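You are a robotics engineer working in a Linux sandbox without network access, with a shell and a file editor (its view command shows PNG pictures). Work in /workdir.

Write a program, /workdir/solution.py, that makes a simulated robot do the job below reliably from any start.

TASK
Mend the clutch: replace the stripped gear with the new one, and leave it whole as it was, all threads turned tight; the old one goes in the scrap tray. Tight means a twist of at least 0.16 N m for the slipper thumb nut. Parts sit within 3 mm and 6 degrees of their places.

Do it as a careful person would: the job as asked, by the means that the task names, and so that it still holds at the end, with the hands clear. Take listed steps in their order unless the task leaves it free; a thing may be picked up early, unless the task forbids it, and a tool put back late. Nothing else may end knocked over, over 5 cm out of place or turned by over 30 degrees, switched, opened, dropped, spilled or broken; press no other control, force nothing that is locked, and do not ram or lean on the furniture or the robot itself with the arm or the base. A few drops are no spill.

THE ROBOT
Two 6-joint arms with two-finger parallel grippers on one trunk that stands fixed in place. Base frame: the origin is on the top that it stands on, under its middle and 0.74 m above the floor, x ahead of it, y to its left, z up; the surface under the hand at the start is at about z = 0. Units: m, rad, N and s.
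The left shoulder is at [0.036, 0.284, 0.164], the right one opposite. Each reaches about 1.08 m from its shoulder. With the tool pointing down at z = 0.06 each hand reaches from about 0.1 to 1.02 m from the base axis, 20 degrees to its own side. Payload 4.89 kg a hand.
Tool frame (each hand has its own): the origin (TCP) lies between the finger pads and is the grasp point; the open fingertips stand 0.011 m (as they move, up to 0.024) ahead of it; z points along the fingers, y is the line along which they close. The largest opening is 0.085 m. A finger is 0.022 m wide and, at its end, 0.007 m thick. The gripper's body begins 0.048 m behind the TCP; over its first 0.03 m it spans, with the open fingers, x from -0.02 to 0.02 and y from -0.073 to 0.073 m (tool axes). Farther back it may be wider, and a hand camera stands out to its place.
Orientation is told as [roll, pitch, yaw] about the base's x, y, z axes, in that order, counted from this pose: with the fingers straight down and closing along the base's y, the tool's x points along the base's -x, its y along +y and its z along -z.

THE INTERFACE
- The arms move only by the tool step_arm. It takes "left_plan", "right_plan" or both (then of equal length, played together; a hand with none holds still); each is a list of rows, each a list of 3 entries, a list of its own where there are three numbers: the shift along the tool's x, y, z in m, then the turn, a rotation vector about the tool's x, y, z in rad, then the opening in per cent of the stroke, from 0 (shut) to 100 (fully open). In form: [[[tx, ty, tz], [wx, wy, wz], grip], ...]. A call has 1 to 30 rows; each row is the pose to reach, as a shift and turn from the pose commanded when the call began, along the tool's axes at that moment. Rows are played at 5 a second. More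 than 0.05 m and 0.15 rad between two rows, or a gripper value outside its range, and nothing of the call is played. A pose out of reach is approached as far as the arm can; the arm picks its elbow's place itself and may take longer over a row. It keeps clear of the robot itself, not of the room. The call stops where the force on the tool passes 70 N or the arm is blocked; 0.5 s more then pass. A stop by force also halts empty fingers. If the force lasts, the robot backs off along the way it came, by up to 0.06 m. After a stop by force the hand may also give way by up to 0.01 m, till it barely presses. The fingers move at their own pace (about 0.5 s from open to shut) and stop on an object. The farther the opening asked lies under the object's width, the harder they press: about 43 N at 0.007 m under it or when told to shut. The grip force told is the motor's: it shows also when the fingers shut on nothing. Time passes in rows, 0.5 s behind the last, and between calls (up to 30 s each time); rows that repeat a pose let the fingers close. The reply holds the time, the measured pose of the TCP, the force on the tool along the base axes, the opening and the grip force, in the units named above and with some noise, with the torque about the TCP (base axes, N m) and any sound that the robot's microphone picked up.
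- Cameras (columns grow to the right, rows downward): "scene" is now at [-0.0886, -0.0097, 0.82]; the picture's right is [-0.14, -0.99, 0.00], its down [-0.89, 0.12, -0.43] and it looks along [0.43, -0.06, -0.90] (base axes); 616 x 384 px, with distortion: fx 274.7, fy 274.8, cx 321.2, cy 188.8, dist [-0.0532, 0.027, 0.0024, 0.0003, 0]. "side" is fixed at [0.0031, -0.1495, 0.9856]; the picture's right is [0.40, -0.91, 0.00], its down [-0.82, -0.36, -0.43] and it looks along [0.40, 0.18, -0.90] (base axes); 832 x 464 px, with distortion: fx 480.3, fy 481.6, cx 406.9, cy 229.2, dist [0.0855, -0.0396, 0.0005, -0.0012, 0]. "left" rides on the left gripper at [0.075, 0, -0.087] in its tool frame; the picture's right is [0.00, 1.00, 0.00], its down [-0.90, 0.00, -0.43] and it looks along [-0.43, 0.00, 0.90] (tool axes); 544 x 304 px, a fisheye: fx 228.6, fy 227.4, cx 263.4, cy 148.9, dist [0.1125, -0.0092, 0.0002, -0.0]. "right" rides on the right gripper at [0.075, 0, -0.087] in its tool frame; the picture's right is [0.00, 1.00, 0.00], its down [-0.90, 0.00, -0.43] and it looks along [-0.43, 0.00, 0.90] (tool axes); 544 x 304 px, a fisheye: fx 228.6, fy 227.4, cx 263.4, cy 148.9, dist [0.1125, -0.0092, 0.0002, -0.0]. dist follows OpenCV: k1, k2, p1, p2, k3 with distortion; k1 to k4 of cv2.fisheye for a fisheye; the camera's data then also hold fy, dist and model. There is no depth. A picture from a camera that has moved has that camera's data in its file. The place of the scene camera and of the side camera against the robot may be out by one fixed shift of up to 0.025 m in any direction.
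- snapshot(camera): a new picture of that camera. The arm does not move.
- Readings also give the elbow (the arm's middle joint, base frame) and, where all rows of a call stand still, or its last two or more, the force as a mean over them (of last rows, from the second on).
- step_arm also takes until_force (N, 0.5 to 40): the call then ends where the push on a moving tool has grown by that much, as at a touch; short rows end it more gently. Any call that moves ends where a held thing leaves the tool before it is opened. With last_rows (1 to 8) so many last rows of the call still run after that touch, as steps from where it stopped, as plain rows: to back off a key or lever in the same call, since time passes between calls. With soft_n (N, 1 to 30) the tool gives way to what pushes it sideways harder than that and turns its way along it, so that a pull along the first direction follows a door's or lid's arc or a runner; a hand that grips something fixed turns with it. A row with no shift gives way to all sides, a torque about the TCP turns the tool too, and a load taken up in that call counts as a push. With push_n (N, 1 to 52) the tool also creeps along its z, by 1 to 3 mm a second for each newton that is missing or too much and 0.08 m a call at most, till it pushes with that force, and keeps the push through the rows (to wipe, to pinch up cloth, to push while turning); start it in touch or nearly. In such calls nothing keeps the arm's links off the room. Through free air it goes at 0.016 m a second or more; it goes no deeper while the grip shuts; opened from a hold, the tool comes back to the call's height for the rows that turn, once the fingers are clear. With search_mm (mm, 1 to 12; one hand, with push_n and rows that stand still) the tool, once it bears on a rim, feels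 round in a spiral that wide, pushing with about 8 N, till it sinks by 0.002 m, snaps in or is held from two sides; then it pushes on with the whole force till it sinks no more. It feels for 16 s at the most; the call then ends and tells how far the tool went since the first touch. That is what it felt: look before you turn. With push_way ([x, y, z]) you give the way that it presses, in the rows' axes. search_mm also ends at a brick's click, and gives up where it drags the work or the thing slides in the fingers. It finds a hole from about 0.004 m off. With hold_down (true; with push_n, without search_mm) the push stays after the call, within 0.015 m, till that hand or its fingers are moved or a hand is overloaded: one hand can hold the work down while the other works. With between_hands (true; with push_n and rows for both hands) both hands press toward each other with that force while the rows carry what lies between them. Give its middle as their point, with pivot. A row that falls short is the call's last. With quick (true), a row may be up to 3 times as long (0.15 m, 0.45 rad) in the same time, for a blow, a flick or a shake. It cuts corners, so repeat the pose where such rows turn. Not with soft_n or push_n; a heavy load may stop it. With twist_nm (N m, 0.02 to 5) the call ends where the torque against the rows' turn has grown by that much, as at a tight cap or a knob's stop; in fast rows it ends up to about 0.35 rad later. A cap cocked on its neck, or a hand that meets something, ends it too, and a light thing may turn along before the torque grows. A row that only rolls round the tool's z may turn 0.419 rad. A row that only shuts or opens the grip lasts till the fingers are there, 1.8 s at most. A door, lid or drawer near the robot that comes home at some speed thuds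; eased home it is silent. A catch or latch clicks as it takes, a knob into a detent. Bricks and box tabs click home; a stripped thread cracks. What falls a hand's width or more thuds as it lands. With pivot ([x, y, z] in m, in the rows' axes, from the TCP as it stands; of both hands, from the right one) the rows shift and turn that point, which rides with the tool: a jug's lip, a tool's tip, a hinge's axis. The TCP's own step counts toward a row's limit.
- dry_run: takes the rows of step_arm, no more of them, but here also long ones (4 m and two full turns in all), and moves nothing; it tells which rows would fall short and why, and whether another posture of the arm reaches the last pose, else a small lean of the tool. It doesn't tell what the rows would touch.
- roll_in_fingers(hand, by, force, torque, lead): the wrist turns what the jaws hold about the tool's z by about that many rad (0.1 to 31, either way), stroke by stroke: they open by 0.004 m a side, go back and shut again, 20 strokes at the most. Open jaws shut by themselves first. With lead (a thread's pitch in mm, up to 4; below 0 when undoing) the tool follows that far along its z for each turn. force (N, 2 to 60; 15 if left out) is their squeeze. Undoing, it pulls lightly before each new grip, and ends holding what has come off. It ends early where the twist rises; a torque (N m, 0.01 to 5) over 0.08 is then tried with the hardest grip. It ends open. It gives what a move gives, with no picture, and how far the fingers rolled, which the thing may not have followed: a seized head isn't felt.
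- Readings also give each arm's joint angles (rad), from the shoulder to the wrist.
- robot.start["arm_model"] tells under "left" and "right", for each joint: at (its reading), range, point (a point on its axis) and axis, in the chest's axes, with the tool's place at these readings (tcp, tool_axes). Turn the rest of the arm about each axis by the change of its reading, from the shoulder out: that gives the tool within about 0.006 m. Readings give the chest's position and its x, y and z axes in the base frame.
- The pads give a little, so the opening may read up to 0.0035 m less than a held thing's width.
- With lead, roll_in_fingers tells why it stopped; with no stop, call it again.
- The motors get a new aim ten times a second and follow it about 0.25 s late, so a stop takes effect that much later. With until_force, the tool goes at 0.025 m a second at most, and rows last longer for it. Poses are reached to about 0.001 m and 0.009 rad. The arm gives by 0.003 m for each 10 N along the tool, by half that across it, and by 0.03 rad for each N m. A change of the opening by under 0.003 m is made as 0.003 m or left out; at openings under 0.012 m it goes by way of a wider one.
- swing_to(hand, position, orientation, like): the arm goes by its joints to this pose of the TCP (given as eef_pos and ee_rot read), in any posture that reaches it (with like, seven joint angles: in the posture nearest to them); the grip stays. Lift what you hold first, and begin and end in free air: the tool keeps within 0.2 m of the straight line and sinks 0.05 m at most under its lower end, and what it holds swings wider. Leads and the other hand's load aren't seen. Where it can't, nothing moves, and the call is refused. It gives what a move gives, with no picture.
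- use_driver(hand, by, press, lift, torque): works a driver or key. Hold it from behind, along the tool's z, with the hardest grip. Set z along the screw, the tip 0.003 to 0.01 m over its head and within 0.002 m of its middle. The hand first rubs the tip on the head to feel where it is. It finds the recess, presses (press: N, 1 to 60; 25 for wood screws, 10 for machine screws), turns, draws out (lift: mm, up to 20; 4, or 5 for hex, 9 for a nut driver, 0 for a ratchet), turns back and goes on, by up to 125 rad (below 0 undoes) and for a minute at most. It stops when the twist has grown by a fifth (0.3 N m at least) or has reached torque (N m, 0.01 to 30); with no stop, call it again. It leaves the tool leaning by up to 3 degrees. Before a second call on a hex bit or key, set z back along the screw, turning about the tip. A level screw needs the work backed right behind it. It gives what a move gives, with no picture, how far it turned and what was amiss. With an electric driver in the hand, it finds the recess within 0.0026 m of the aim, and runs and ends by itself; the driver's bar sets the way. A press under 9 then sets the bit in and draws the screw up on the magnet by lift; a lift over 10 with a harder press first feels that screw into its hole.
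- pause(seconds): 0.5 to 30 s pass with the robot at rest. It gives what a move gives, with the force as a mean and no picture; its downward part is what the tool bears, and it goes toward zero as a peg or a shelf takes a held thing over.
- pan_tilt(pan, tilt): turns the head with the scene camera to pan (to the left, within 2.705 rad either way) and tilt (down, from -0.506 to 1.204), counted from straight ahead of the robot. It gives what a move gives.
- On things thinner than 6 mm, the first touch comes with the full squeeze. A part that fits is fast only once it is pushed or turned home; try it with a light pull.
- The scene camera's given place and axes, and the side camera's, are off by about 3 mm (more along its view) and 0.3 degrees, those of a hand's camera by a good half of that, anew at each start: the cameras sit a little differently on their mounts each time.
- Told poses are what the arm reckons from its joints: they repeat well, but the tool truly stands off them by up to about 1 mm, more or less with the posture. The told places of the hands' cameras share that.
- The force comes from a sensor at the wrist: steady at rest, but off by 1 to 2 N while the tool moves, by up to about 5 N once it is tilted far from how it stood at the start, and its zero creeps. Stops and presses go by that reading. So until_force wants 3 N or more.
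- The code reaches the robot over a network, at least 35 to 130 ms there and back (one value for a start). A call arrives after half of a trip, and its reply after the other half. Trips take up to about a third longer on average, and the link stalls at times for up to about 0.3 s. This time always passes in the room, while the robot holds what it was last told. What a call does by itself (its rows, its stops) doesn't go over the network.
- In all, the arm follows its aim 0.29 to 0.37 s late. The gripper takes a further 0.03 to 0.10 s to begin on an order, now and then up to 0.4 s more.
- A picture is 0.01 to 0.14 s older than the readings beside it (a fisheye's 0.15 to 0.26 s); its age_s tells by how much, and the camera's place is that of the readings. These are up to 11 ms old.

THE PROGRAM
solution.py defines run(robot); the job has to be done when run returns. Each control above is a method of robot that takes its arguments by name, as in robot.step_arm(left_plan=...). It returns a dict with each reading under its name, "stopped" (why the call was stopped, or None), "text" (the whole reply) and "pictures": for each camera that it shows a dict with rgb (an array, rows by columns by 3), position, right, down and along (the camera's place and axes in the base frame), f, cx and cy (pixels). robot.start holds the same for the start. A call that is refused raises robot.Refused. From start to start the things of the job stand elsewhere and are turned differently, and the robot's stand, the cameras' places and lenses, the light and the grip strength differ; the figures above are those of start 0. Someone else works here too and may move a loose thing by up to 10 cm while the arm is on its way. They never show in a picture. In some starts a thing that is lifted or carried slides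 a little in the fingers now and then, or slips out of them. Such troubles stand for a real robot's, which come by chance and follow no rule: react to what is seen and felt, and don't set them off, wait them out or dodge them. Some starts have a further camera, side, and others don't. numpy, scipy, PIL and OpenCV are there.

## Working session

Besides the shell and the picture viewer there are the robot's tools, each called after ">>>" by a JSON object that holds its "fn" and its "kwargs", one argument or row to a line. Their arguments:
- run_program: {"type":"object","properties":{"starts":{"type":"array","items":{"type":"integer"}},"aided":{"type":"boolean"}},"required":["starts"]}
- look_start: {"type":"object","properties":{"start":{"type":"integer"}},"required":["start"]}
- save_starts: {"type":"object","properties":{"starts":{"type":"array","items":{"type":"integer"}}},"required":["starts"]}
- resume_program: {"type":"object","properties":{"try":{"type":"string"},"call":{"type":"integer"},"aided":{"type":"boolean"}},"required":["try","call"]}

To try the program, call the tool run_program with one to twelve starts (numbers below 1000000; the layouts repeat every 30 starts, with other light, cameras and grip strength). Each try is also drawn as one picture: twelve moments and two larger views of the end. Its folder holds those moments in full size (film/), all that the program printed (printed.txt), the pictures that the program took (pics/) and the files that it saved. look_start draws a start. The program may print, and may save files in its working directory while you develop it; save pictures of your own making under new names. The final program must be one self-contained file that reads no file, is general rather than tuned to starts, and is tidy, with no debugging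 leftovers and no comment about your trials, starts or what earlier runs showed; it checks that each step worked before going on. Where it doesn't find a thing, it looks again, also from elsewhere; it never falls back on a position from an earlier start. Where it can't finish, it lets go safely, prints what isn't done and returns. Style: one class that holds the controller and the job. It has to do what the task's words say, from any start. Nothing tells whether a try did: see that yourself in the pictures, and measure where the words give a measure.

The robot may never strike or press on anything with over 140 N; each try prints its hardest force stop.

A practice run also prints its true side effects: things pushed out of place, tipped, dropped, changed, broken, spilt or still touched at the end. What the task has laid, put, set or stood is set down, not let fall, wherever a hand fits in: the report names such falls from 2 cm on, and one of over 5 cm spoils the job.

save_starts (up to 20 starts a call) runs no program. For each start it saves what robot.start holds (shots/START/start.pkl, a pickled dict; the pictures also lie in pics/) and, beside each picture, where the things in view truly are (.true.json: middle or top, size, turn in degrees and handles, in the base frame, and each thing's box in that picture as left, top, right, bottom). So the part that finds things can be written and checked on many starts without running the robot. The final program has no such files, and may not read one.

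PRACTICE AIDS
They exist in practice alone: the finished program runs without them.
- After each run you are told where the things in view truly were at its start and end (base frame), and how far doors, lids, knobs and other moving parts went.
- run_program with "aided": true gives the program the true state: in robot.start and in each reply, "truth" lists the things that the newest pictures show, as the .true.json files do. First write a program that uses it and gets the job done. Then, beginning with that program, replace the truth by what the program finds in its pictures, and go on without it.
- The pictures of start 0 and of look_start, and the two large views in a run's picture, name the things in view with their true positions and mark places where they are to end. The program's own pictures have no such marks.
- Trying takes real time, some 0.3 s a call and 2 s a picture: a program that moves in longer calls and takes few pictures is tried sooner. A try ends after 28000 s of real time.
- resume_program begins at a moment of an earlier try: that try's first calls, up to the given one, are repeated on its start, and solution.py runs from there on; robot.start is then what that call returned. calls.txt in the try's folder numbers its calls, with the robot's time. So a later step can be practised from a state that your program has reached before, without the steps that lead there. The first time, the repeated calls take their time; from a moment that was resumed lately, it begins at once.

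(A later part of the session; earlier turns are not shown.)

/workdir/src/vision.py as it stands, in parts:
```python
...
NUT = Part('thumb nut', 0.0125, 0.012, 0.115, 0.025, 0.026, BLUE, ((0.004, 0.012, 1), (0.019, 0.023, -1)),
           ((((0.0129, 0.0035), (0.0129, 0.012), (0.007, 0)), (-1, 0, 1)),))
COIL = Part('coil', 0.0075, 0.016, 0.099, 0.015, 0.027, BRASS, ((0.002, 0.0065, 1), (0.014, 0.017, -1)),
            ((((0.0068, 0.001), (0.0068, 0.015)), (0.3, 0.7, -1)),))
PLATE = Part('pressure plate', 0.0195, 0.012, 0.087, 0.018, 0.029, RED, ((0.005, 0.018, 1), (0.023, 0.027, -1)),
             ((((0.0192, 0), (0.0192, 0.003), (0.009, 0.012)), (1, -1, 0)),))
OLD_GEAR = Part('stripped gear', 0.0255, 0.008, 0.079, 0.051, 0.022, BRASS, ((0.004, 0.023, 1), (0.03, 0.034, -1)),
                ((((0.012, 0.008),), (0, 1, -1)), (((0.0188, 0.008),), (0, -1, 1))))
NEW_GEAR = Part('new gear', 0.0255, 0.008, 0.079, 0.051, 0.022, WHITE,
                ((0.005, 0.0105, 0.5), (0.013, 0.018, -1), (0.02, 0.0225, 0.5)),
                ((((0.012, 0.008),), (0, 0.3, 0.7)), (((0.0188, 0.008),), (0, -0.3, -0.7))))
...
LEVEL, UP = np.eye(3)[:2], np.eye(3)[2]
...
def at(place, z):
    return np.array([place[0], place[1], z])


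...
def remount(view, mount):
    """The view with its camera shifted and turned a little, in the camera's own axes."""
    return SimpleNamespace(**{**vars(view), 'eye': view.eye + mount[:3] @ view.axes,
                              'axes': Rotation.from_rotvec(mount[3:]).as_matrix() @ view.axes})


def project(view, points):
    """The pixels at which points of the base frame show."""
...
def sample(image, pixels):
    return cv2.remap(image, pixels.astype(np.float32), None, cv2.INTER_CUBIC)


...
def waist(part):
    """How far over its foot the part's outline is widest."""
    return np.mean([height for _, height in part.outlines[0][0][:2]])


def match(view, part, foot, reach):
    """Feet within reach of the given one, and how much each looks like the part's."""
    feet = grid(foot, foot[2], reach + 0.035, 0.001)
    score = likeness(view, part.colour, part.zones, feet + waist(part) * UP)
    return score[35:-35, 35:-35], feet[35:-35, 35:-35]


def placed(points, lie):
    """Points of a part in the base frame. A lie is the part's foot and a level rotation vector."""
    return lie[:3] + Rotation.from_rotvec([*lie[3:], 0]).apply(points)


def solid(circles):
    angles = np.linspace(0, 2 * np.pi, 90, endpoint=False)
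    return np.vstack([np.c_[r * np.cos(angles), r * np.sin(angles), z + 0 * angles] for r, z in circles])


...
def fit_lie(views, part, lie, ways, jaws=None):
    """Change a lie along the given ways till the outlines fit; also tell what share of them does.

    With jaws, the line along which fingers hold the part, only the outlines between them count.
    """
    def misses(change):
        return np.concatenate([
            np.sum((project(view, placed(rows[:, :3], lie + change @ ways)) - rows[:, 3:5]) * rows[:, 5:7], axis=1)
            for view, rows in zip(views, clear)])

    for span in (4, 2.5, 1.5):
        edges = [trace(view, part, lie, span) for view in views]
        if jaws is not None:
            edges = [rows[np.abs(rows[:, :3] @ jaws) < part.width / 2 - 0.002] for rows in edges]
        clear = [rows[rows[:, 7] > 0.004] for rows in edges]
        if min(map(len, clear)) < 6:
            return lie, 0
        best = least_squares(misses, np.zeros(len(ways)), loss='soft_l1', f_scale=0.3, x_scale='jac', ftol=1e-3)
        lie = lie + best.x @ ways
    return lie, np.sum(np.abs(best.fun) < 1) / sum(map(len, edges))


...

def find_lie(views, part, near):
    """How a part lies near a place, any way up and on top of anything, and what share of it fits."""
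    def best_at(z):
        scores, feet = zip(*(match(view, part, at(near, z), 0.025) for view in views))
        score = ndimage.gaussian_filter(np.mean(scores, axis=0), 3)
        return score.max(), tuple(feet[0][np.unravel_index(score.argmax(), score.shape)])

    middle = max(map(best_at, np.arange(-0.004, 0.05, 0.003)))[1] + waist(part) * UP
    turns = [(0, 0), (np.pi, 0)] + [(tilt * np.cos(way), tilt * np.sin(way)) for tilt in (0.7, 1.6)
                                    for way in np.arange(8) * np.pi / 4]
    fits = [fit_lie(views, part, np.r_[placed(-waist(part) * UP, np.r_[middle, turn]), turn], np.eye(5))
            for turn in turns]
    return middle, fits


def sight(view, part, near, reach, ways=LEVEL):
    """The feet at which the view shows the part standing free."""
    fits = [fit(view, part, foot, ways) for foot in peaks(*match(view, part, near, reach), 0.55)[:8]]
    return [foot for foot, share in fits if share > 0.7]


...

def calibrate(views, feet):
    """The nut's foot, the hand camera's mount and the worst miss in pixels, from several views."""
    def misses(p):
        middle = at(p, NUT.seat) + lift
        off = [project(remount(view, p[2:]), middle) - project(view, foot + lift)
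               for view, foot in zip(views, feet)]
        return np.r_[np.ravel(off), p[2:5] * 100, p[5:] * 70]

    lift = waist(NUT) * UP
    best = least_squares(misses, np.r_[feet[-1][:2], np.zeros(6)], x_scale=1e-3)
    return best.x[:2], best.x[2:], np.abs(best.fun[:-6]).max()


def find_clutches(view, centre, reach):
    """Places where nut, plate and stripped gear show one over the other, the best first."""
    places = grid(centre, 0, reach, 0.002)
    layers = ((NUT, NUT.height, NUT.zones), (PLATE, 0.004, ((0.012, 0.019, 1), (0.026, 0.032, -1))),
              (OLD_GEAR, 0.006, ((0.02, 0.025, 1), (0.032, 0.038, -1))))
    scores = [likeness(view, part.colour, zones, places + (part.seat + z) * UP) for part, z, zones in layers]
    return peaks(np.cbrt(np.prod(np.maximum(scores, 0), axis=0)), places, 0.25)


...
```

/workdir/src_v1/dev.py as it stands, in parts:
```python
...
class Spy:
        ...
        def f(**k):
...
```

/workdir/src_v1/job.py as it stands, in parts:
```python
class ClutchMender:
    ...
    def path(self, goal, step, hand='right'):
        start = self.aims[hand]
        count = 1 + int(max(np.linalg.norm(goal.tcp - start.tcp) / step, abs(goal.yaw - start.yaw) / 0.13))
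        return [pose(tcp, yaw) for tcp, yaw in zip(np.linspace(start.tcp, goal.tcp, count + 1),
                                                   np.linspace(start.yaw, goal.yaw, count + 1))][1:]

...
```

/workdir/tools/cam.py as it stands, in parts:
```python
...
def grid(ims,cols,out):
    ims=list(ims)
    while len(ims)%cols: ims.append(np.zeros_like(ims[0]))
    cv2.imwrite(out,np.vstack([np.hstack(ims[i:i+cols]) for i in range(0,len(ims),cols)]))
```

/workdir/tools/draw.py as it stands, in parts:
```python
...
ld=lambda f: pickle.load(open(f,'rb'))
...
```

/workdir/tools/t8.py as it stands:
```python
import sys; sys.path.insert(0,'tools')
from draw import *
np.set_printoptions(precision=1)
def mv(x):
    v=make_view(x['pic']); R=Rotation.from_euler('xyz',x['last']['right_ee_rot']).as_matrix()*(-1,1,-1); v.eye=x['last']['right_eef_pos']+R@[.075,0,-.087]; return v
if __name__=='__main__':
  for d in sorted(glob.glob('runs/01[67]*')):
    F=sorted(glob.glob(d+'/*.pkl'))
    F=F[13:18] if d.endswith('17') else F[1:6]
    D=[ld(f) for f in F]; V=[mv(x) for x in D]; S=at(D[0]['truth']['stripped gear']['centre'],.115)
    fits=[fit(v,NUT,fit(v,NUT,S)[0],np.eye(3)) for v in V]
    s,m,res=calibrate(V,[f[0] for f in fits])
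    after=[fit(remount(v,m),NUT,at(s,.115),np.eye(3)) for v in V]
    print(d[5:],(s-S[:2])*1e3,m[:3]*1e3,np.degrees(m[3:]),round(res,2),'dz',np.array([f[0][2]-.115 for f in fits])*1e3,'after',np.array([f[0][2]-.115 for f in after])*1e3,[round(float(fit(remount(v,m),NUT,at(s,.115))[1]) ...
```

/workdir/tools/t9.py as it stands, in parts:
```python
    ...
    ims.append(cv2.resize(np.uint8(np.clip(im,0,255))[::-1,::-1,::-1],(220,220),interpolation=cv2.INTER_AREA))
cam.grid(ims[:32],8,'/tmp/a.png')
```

```bash
cd /workdir && nproc && cat > tools/t10.py <<'EOF'
import sys,re,time; sys.path.insert(0,'tools')
import os; os.environ['OMP_NUM_THREADS']='1'; os.environ['OPENBLAS_NUM_THREADS']='1'
from t8 import *
from multiprocessing import Pool
cv2.setNumThreads(1)
N={'slipper thumb nut':NUT,'slipper coil':COIL,'pressure plate':PLATE,'stripped gear':OLD_GEAR,'new gear':NEW_GEAR}
def cases():
    for name in N:
        for d in sorted(glob.glob('runs/019*')):
            ns=[int(l.split()[-1]) for l in open(d+'/log.txt') if l.startswith('VIEW '+name)]
            if len(ns)>=2 and ld(f'{d}/{ns[-1]:03d}.pkl')['truth'][name]['centre'][2]<.05 and not (d[-3:] in('121','123','129') and name=='new gear'): yield d,name,ns
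def load(d,name,ns):
    D=[ld(f'{d}/{n:03d}.pkl') for n in ns]; return [remount(mv(x),x['state']['mounts']['right']) for x in D], D[-1]['truth'][name], D
def one(c):
    V,T,D=load(*c); P=N[c[1]]; C=np.array(T['centre']); t=time.time()
    mid,fits=find_lie(V,P,C+(.006,-.005,0)); fits.sort(key=lambda f:-f[1]); out=[]; seen=[]
    for lie,sh in fits:
        ax=placed(UP,lie)-lie[:3]
        if all(ax@a<.95 for a in seen) and len(seen)<3: seen.append(ax); out.append(f"{sh:.2f} t{np.degrees(np.arccos(ax[2])):3.0f} {(placed(P.height/2*UP,lie)-C)*1e3 if len(seen)==1 else ''}")
    return f"{c[0][-3:]} {P.name[:5]} n{len(V)} tilt {T['tilt']:3d} mid{((mid-C)*1e3).round().astype(int)} "+' | '.join(out)+f' {time.time()-t:.0f}s'
if __name__=='__main__':
    for r in Pool(4).map(one,list(cases())): print(r)
EOF
python3 tools/t10.py
```

```text
2
120 thumb n3 tilt   0 mid[0 1 4] 1.00 t 15 [0.7 0.6 4.3] | 1.00 t174  | 1.00 t 25  2s
122 thumb n3 tilt   0 mid[0 1 4] 0.99 t 23 [0.2 1.7 2.9] | 0.99 t 17  | 0.98 t 21  2s
123 thumb n3 tilt 180 mid[ 0  0 -2] 0.97 t 25 [-0.5 -1.4 -2. ] | 0.94 t 23  | 0.94 t 14  1s
124 thumb n3 tilt  90 mid[-2  0 -2] 0.77 t 90 [-0.7 -0.4  0.4] | 0.72 t 91  | 0.59 t 69  2s
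125 thumb n3 tilt   0 mid[0 0 0] 1.00 t 26 [-0.1  0.4  1.7] | 1.00 t 19  | 0.98 t 19  2s
126 thumb n3 tilt  90 mid[ 0  2 -2] 0.92 t 86 [-0.1  1.2 -1.1] | 0.68 t 63  | 0.66 t 93  2s
127 thumb n3 tilt 180 mid[-1  0 -2] 1.00 t 16 [-0.5 -0.7 -2.5] | 0.99 t 28  | 0.98 t 23  2s
128 thumb n3 tilt 180 mid[0 1 1] 1.00 t 12 [ 0.8  0.6 -0.5] | 1.00 t172  | 1.00 t 22  1s
130 thumb n3 tilt   0 mid[-1  1  1] 1.00 t 11 [-0.2  0.3 -0. ] | 1.00 t177  | 1.00 t 25  1s
139 thumb n3 tilt   0 mid[-1  0  1] 1.00 t 25 [-0.8  1.  -0.3] | 1.00 t 22  | 0.99 t 15  1s
120 coil n3 tilt   0 mid[0 0 2] 1.00 t  2 [ 0.1 -0.2  2.8] | 1.00 t179  | 0.56 t 83  2s
122 coil n3 tilt  90 mid[ 1  2 -3] 0.80 t125 [0.8 1.  1. ] | 0.75 t 58  | 0.74 t 65  2s
123 coil n3 tilt  90 mid[-1 -1 -3] 0.74 t 91 [-1.  -0.5 -1.8] | 0.73 t 90  | 0.73 t 62  1s
124 coil n3 tilt  90 mid[-1  0 -3] 0.69 t 37 [-0.9 -0.5 -0. ] | 0.67 t 96  | 0.66 t 56  2s
125 coil n3 tilt  90 mid[-4  1 -3] 0.66 t115 [-0.9 -0.  -0.7] | 0.66 t 59  | 0.64 t 77  1s
126 coil n3 tilt  90 mid[ 0  1 -3] 0.67 t 86 [0.6 0.4 0.3] | 0.66 t 93  | 0.61 t 37  2s
128 coil n3 tilt 180 mid[0 0 2] 1.00 t  1 [ 0.1 -0.1  2.3] | 1.00 t180  | 0.61 t 97  1s
139 coil n3 tilt   0 mid[ 0  1 -4] 1.00 t  1 [ 0.3  0.4 -2.4] | 1.00 t180  | 0.59 t 89  1s
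120 press n3 tilt  16 mid[-2  0 -1] 0.97 t 24 [ 0.4 -0.2  3.7] | 0.77 t179  | 0.47 t 95  2s
122 press n3 tilt   0 mid[-1  3 -6] 0.78 t  4 [0.1 0.5 0.8] | 0.78 t179  | 0.75 t 19  1s
125 press n3 tilt 180 mid[-1  0  3] 1.00 t  3 [-0.3 -0.6  8.6] | 1.00 t180  | 0.38 t 85  1s
126 press n3 tilt   0 mid[ 0  0 -2] 1.00 t  4 [ 0.1 -0.2 -0.2] | 1.00 t180  | 0.38 t109  2s
127 press n3 tilt   0 mid[-1 -1 -2] 1.00 t  6 [-0.5 -0.6 -0.8] | 1.00 t180  | 0.34 t 89  1s
128 press n3 tilt 180 mid[0 1 6] 1.00 t  2 [ 0.7  0.4 10.5] | 1.00 t179  | 0.41 t 88  2s
130 press n3 tilt   0 mid[-1 -1 -6] 1.00 t  4 [-0.4 -0.9 -1. ] | 1.00 t180  | 0.33 t 67  1s
139 press n3 tilt   0 mid[ 0  0 -6] 1.00 t  4 [ 0.2 -0.2 -1.8] | 1.00 t179  | 0.31 t 70  1s
120 strip n3 tilt 180 mid[0 0 6] 0.97 t179 [-0.1  0.5 11.2] | 0.91 t  7  | 0.30 t103  2s
122 strip n3 tilt   4 mid[1 1 1] 0.85 t178 [1.  0.4 7.4] | 0.84 t  2  | 0.31 t 89  2s
124 strip n2 tilt 180 mid[0 0 0] 0.95 t  2 [-0.2 -0.5 -2.4] | 0.94 t180  | 0.38 t116  1s
125 strip n3 tilt  17 mid[ 2 -1  2] 1.00 t 19 [ 0.3 -0.3 -1.2] | 0.80 t176  | 0.29 t 99  2s
126 strip n3 tilt   0 mid[ 1  0 -1] 0.99 t179 [ 0.6 -0.2  6.7] | 0.99 t  1  | 0.25 t 89  2s
127 strip n3 tilt   0 mid[ 0  0 -1] 0.96 t  2 [-0.3 -0.3 -1.3] | 0.95 t180  | 0.29 t 95  2s
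128 strip n3 tilt   0 mid[0 0 2] 1.00 t  2 [0.3 0.3 0.2] | 1.00 t180  | 0.26 t 93  2s
130 strip n3 tilt   0 mid[0 0 2] 0.98 t  2 [ 0.1 -0.1 -1.6] | 0.98 t179  | 0.29 t107  2s
139 strip n3 tilt   0 mid[ 1 -1 -3] 1.00 t  1 [ 0.2 -0.6 -2.1] | 1.00 t180  | 0.28 t 95  2s
120 new g n3 tilt   0 mid[0 0 6] 1.00 t  5 [ 0.4 -0.3  2.8] | 1.00 t180  | 0.27 t 86  2s
122 new g n3 tilt 180 mid[0 1 3] 1.00 t  1 [-0.1  0.7  0.3] | 1.00 t179  | 0.28 t100  1s
125 new g n3 tilt   0 mid[0 0 1] 1.00 t  1 [-0.1 -0.2 -1. ] | 1.00 t180  | 0.26 t 95  1s
126 new g n3 tilt   0 mid[1 0 3] 1.00 t  1 [ 0.6 -0.1 -0.8] | 1.00 t180  | 0.26 t 90  1s
127 new g n3 tilt 180 mid[-1  0  3] 0.54 t 29 [-1.5 -0.2  3.3] | 0.53 t179  | 0.52 t  2  1s
128 new g n3 tilt   0 mid[0 0 3] 1.00 t  1 [0.3 0.  1. ] | 1.00 t180  | 0.26 t 95  1s
130 new g n3 tilt  15 mid[ 0 -1  3] 1.00 t 15 [-0.3 -0.4 -1.1] | 1.00 t168  | 0.26 t100  1s
139 new g n3 tilt   0 mid[0 0 0] 1.00 t  1 [ 0.  -0.2 -2.6] | 1.00 t180  | 0.26 t 98  1s
```

```bash
cd /workdir && cat > tools/t11.py <<'EOF'
from t10 import *
ims=[]
want=[w.split(':') for w in sys.argv[1:]]
for c in cases():
    if not any(c[0].endswith(a) and b in c[1] for a,b in want): continue
    V,T,D=load(*c); P=N[c[1]]; C=np.array(T['centre'])
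    for v,x in zip(V,D):
        p=project(v,C); half=int(P.radius*900+10); x0,y0=(p-half).round().astype(int)
        im=cv2.resize(np.asarray(x['pic']['rgb'])[y0:y0+2*half,x0:x0+2*half,::-1],(160,160),interpolation=cv2.INTER_CUBIC)
        cv2.putText(im,f"{c[0][-3:]} t{T['tilt']} y{T['yaw']}",(2,12),0,.4,(0,255,255)); ims.append(im)
import cam; cam.grid(ims,9,'/tmp/a.png')
EOF
cd /workdir && PYTHONPATH=tools python3 tools/t11.py 122:coil 123:coil 125:coil 126:coil 124:coil 128:coil 124:nut 126:nut 127:nut 128:nut 130:nut 139:nut 125:plate 120:plate 126:plate
```

```text
Traceback (most recent call last):
  File "/workdir/tools/t11.py", line 1, in <module>
    from t10 import *
  File "/workdir/tools/t10.py", line 3, in <module>
    from t8 import *
  File "/workdir/tools/t8.py", line 2, in <module>
    from draw import *
  File "/workdir/tools/draw.py", line 4, in <module>
    from vision import *
  File "/workdir/src/vision.py", line 10, in <module>
    import cv2
ModuleNotFoundError: No module named 'cv2'
```

View /tmp/a.png

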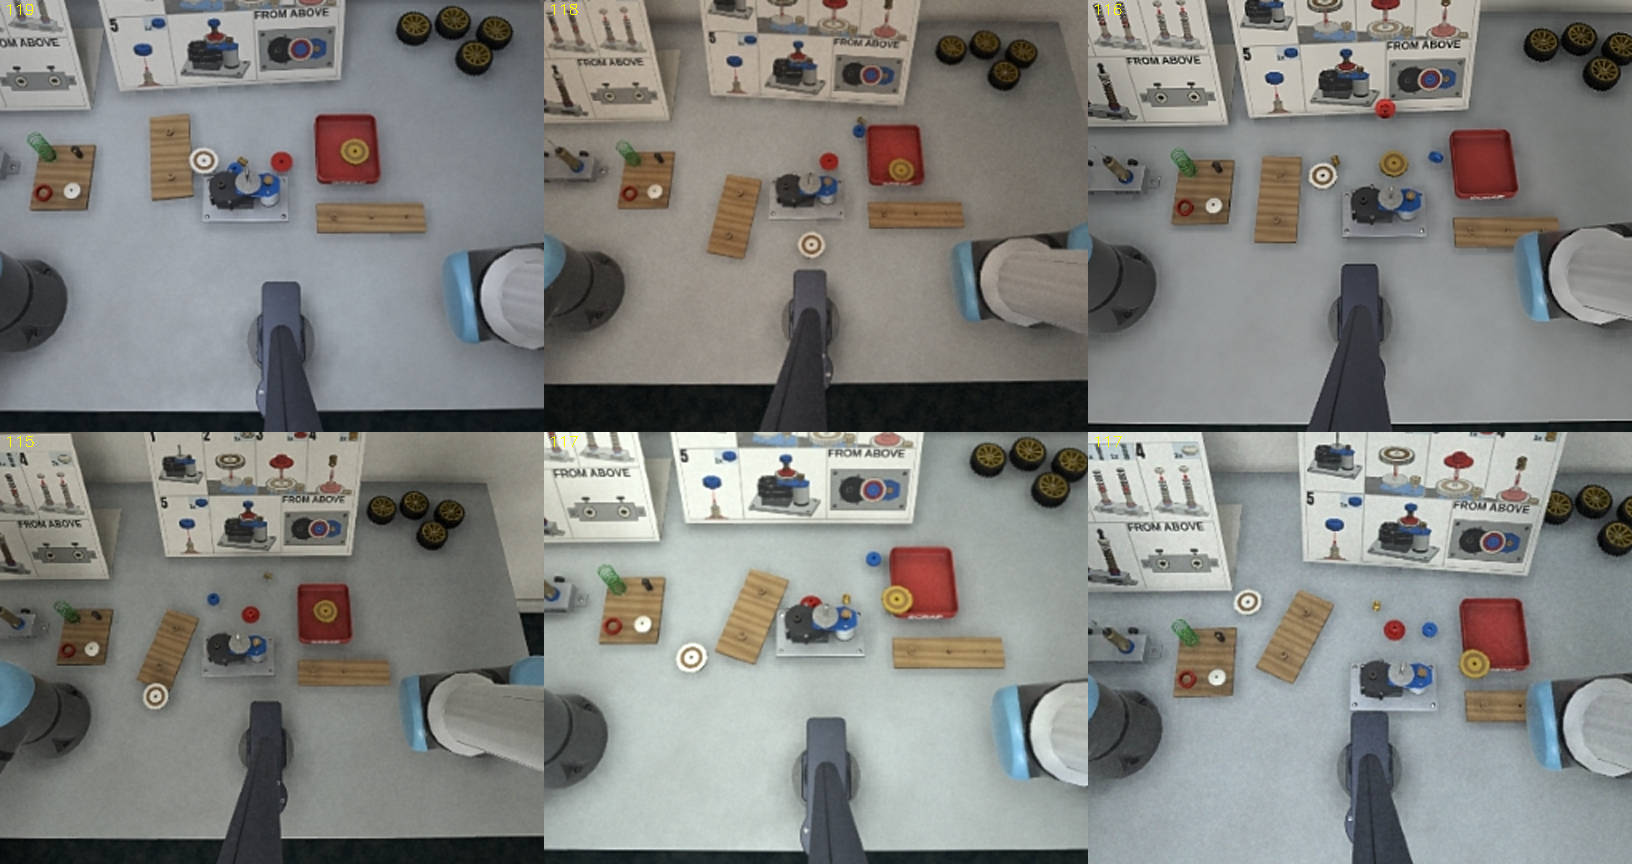

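```bash
cd /workdir && rm /tmp/a.png; python3 tools/t11.py 122:coil 123:coil 125:coil 126:coil 124:coil 128:coil 124:nut 126:nut 127:nut 128:nut 130:nut 139:nut 125:plate 120:plate 126:plate
```

```text
(no output)
```

View /tmp/a.png

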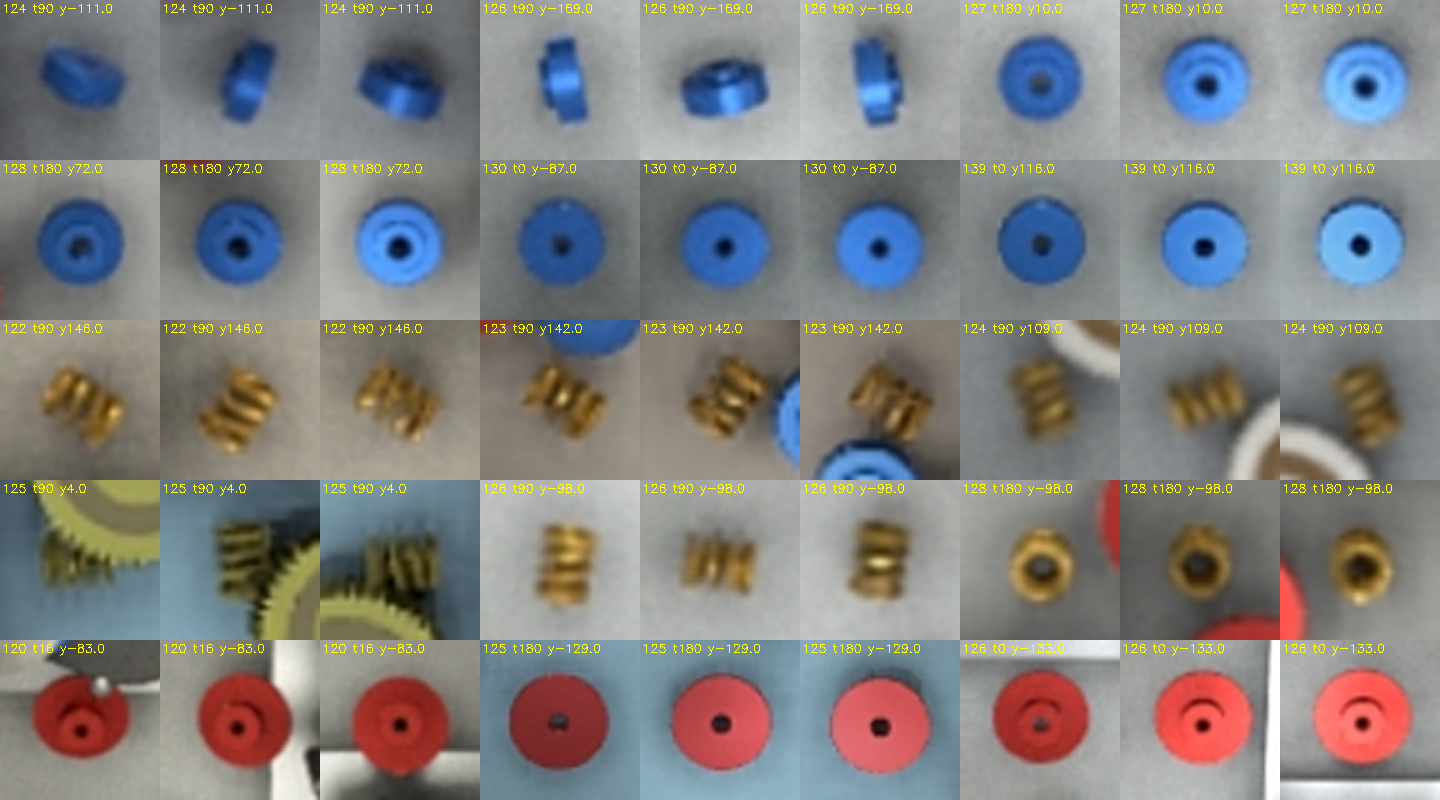

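```bash
cd /workdir && cat > tools/ed.py <<'EOF'
class Ed:
    def __init__(s,f): s.f=f; s.s=open(f).read()
    def rep(s,a,b,n=1):
        assert s.s.count(a)==n,(s.s.count(a),a); s.s=s.s.replace(a,b)
    def between(s,a,b,new):
        assert s.s.count(a)==1,(s.s.count(a),a)
        i=s.s.index(a); j=s.s.index(b,i); s.s=s.s[:i]+new+s.s[j:]
    def save(s): open(s.f,'w').write(s.s)
EOF
python3 - <<'EOF'
import sys; sys.path.insert(0,'tools')
from ed import Ed
e=Ed('src/vision.py')
e.between("def find_lie(","def sight(",'''def hub_shade(views, part, lie):
    """How much a hub's wall darkens the upper face of a part that lies flat."""
    (_, bottom), (_, top), (radius, end) = part.outlines[0][0]
    ring = placed(solid([(radius, top + max(bottom - end, end - top) / 2)]), lie)
    light = np.vstack([sample(view.hsv[..., 2], project(view, ring[None])) for view in views])
    light = ndimage.uniform_filter1d(light, 20, mode='wrap')
    return np.median(1 - light.min(1) / np.median(light, axis=1))


def find_lie(views, part, near):
    """How a part lies near a place, any way up and at any height, or None if it isn't there."""
    def best_at(z):
        scores, feet = zip(*(match(view, part, at(near, z), 0.025) for view in views))
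        score = ndimage.gaussian_filter(np.mean(scores, axis=0), 3)
        return score.max(), tuple(feet[0][np.unravel_index(score.argmax(), score.shape)])

    middle = max(map(best_at, np.arange(-0.004, 0.05, 0.003)))[1] + waist(part) * UP
    # A disc may lean at any angle; the others stand or lie on their side.
    tilt, ways = (0.5, np.eye(5)) if part.radius > 1.5 * part.height else (np.pi / 2, np.eye(3, 5))
    fits = [fit_lie(views, part, np.r_[placed(-waist(part) * UP, np.r_[middle, turn]), turn], ways)
            for turn in [(0, 0), *solid([(tilt, 0)])[::3, :2]]]
    return middle, fits


''')
e.rep("""        return np.concatenate([
            np.sum((project(view, placed(rows[:, :3], lie + change @ ways)) - rows[:, 3:5]) * rows[:, 5:7], axis=1)
            for view, rows in zip(views, clear)])

""","""        return np.concatenate([
            np.sum((project(view, placed(rows[:, :3], lie + change @ ways)) - rows[:, 3:5]) * rows[:, 5:7], axis=1)
            for view, rows in zip(views, clear)])

    ways = ways * (0.001, 0.001, 0.001, 0.05, 0.05)
""")
e.rep("x_scale='jac', ftol=1e-3)","bounds=(-10, 10))")
e.rep("((0.0068, 0.001), (0.0068, 0.015))","((0.0066, 0), (0.0066, 0.016))")
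e.between("def calibrate(","def find_clutches(",'''def calibrate(views, feet):
    """The shaft's place, the hand camera's mount and the worst miss in pixels, from views of the nut."""
    def image(view, foot):
        middle = foot + waist(NUT) * UP
        return np.r_[project(view, middle), view.focal[0] * NUT.radius / np.linalg.norm(middle - view.eye)]

    def misses(p):
        off = [image(remount(view, p[2:]), at(p, NUT.seat)) - image(view, foot) for view, foot in zip(views, feet)]
        return np.r_[np.ravel(off), p[2:5] * 60, p[5:] * 40]

    best = least_squares(misses, np.r_[feet[-1][:2], np.zeros(6)], x_scale=1e-3)
    return best.x[:2], best.x[2:], np.abs(best.fun[:-6]).max()


''')
e.save()
e=Ed('tools/t10.py')
e.rep("mid,fits=find_lie(V,P,C+(.006,-.005,0));","mid,fits=find_lie(V,P,C+(.006,-.005,0)); up=fits[0]; prof=''.join(str(min(9,int(f[1]*10))) for f in fits[1:]) if T['tilt']==90 else '';")
e.rep("len(seen)<3","len(seen)<1")
e.rep("+f' {time.time()-t:.0f}s'","+f' up {up[1]:.2f} {prof} '+(f'hub {hub_shade(V,P,fits[0][0]):.3f}' if P in(NUT,PLATE) else '')+f' {time.time()-t:.0f}s'")
e.rep(" mid{((mid-C)*1e3).round().astype(int)}","")
e.rep("Pool(4)","Pool(2)")
e.save()
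EOF
python3 tools/t10.py
```

```text
120 thumb n3 tilt   0 1.00 t  0 [0.2 0.5 3.5] up 1.00  hub 0.040 1s
122 thumb n3 tilt   0 0.95 t  0 [0.6 1.1 2.3] up 0.95  hub 0.011 1s
123 thumb n3 tilt 180 0.89 t  0 [-0.4 -0.9 -3.2] up 0.89  hub 0.125 1s
124 thumb n3 tilt  90 0.74 t 90 [-0.6 -0.3  0.1] up 0.24 222356754322222332356754333212 hub 0.165 1s
125 thumb n3 tilt   0 0.96 t  0 [-0.  -0.3  0.9] up 0.96  hub 0.001 1s
126 thumb n3 tilt  90 0.89 t 90 [ 0.1  0.8 -0.8] up 0.49 555422212223324786432221122234 hub 0.096 1s
127 thumb n3 tilt 180 0.97 t  0 [-1.  -0.4 -3.4] up 0.97  hub 0.050 1s
128 thumb n3 tilt 180 1.00 t  0 [ 0.5  0.2 -1. ] up 1.00  hub 0.071 1s
130 thumb n3 tilt   0 1.00 t  0 [-0.4  0.3 -0.2] up 1.00  hub 0.040 1s
139 thumb n3 tilt   0 0.98 t  0 [-0.7  0.2 -1. ] up 0.98  hub 0.016 1s
120 coil n3 tilt   0 0.98 t  0 [ 0.2 -0.2  2.6] up 0.98   1s
122 coil n3 tilt  90 0.77 t 90 [ 0.7  1.2 -0.3] up 0.42 332333233346764332333233346764  1s
123 coil n3 tilt  90 0.74 t 90 [-1.  -0.7 -0.7] up 0.38 543344433456755543344433456755  1s
124 coil n3 tilt  90 0.66 t 90 [-0.9 -0.7 -0.5] up 0.54 233323346655332233323346655332  1s
125 coil n3 tilt  90 0.66 t 90 [-1.4  0.  -0.7] up 0.47 664433333334445664433333334445  1s
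126 coil n3 tilt  90 0.67 t 90 [ 0.6  0.5 -0.6] up 0.51 323334565433333323334565433333  1s
128 coil n3 tilt 180 1.00 t  0 [ 0.1 -0.2  2.1] up 1.00   1s
139 coil n3 tilt   0 1.00 t  0 [ 0.3  0.4 -2.6] up 1.00   1s
120 press n3 tilt  16 0.97 t 24 [ 0.4 -0.2  3.7] up 0.97  hub 0.193 1s
122 press n3 tilt   0 0.78 t  5 [0.1 0.7 0.9] up 0.78  hub 0.324 1s
125 press n3 tilt 180 1.00 t  3 [-0.3 -0.6  8.6] up 1.00  hub 0.032 2s
126 press n3 tilt   0 1.00 t  4 [ 0.1 -0.2 -0.2] up 1.00  hub 0.288 3s
127 press n3 tilt   0 1.00 t  6 [-0.5 -0.6 -0.8] up 1.00  hub 0.208 1s
128 press n3 tilt 180 1.00 t  2 [ 0.7  0.4 10.5] up 1.00  hub 0.048 2s
130 press n3 tilt   0 1.00 t  4 [-0.4 -0.9 -1. ] up 1.00  hub 0.280 2s
139 press n3 tilt   0 1.00 t  4 [ 0.2 -0.2 -1.8] up 1.00  hub 0.355 2s
120 strip n3 tilt 180 0.91 t  7 [-0.2  0.2  2.7] up 0.91   2s
122 strip n3 tilt   4 0.84 t  3 [ 0.9  0.6 -0.7] up 0.84   2s
124 strip n2 tilt 180 0.95 t  2 [-0.2 -0.5 -2.4] up 0.94   1s
125 strip n3 tilt  17 1.00 t 19 [ 0.3 -0.3 -1.2] up 1.00   1s
126 strip n3 tilt   0 0.99 t  1 [ 0.7 -0.1 -1.4] up 0.99   2s
127 strip n3 tilt   0 0.96 t  2 [-0.3 -0.3 -1.3] up 0.95   2s
128 strip n3 tilt   0 1.00 t  2 [0.3 0.3 0.2] up 1.00   2s
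130 strip n3 tilt   0 0.98 t  2 [ 0.2 -0.1 -1.6] up 0.98   1s
139 strip n3 tilt   0 1.00 t  1 [ 0.2 -0.6 -2.1] up 1.00   1s
120 new g n3 tilt   0 1.00 t  5 [ 0.4 -0.3  2.8] up 1.00   2s
122 new g n3 tilt 180 1.00 t  1 [-0.1  0.7  0.3] up 1.00   1s
125 new g n3 tilt   0 1.00 t  1 [-0.1 -0.2 -1. ] up 1.00   1s
126 new g n3 tilt   0 1.00 t  1 [ 0.6 -0.1 -0.8] up 1.00   1s
127 new g n3 tilt 180 0.54 t 26 [-1.5 -0.2  2.4] up 0.52   1s
128 new g n3 tilt   0 1.00 t  1 [0.3 0.  1. ] up 1.00   1s
130 new g n3 tilt  15 1.00 t 15 [-0.3 -0.4 -1.1] up 1.00   1s
139 new g n3 tilt   0 1.00 t  1 [ 0.  -0.2 -2.6] up 1.00   1s
```

```bash
cd /workdir && cat > /tmp/t.py <<'EOF'
import sys; sys.path.insert(0,'tools')
from t10 import *
np.set_printoptions(precision=2)
for c in cases():
    P=N[c[1]]
    if P not in (NUT,PLATE): continue
    V,T,D=load(*c)
    if T['tilt']==90: continue
    mid,fits=find_lie(V,P,np.array(T['centre'])); lie=fits[0][0]
    (_, bottom), (_, top), (radius, end) = P.outlines[0][0]; h=max(bottom-end,end-top)
    out=[]
    for v in V:
        wall=placed(solid([(radius,top+h/2)]),lie); flat=placed(solid([((radius+P.radius)/2,top)]),lie)
        d=np.linalg.norm(wall-v.eye,axis=1); near=d<np.percentile(d,33)
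        L=lambda p: np.mean(sample(v.rgb,project(v,p[None])))
        out.append([1-L(wall[near])/L(flat[near]),1-L(wall[near])/L(flat[~near])])
    print(c[0][-3:],P.name[:5],T['tilt'],*np.array(out).T)
EOF
python3 /tmp/t.py
```

```text
120 thumb 0 [ 0.01  0.01 -0.  ] [-0.06  0.02  0.01]
122 thumb 0 [0.02 0.01 0.  ] [-0.03  0.02  0.04]
123 thumb 180 [-0.01  0.07  0.01] [-0.11  0.15  0.09]
125 thumb 0 [ 0.01 -0.   -0.01] [-0.04  0.02  0.02]
127 thumb 180 [ 0.06  0.05 -0.  ] [-0.03  0.12  0.11]
128 thumb 180 [-0.06 -0.02  0.02] [-0.07  0.03  0.11]
130 thumb 0 [-0.    0.   -0.02] [-0.04  0.04  0.03]
139 thumb 0 [ 0.01 -0.   -0.01] [-0.05  0.03  0.03]
120 press 16 [0.32 0.22 0.01] [ 0.35  0.24 -0.04]
122 press 0 [0.04 0.48 0.41] [-0.03  0.44  0.49]
125 press 180 [ 0.04 -0.01 -0.01] [-0.06  0.    0.04]
126 press 0 [0.35 0.46 0.43] [0.27 0.5  0.44]
127 press 0 [0.29 0.35 0.31] [0.16 0.38 0.37]
128 press 180 [ 0.02  0.01 -0.02] [-0.04  0.04  0.05]
130 press 0 [0.28 0.37 0.41] [0.23 0.43 0.48]
139 press 0 [0.31 0.45 0.58] [0.21 0.48 0.62]
```

```bash
cd /workdir && cat > /tmp/t.py <<'EOF'
import sys; sys.path.insert(0,'tools')
from t10 import *
np.set_printoptions(precision=2)
for c in cases():
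    P=N[c[1]]
    if P not in (NUT,): continue
    V,T,D=load(*c)
    if T['tilt']==90: continue
    mid,fits=find_lie(V,P,np.array(T['centre'])); lie=fits[0][0]
    out=[]
    for v in V:
        L=[]
        for r in np.arange(.005,.0111,.00075):
            wall=placed(solid([(r,.012)]),lie); d=np.linalg.norm(wall-v.eye,axis=1); near=d<np.percentile(d,33)
            L.append(np.mean(sample(v.rgb,project(v,wall[near][None]))))
        out.append(np.array(L)/np.median(L))
    print(c[0][-3:],T['tilt'],*[((o-1)*100).round().astype(int) for o in out])
EOF
python3 /tmp/t.py
```

```text
120 0 [-1  0  0  0  0  0  1  1  0] [ 0  0  0  0  0  0  1  1 -3] [-1  1  0  0  0  0  0  0 -3]
122 0 [-3 -1 -1  0  0  0  1  1  0] [-2  1  0 -1 -1  0  1  1  1] [ 1  2  0 -1 -1  0  0  1  1]
123 180 [ 7  6  3 -4 -7 -4  0  1  0] [ 15  11  -4 -20 -21  -9   0   3   2] [  5   8   0 -15 -27 -18  -3   1   2]
125 0 [ 1  0  0  0 -1 -1  0  1  1] [ 3  1  0  0 -1 -1 -1  1  3] [ 1  2  0  0 -1 -1 -1  0  1]
127 180 [ 9  5 -1 -6 -5  0  3  3  0] [  8   6  -2 -11 -13  -7   0   3   1] [  4   6   0  -8 -11  -8  -3   1   0]
128 180 [20 19  9 -5 -9 -4  0  1 -1] [ 11  10   3  -7 -11  -6  -2   0   0] [ 10   9   0 -12 -15  -6   0   1   0]
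130 0 [-3  0  1  0  0 -1  0  0  0] [-2  0  0  0 -1 -1  0  1  0] [ 0  2  2  0  0  0  0  0 -1]
139 0 [-1  0  0  0  0  0  0  1  2] [ 2  1  0 -1 -1 -1  0  0  1] [ 0  2  1  0 -1 -1 -1  0  1]
```

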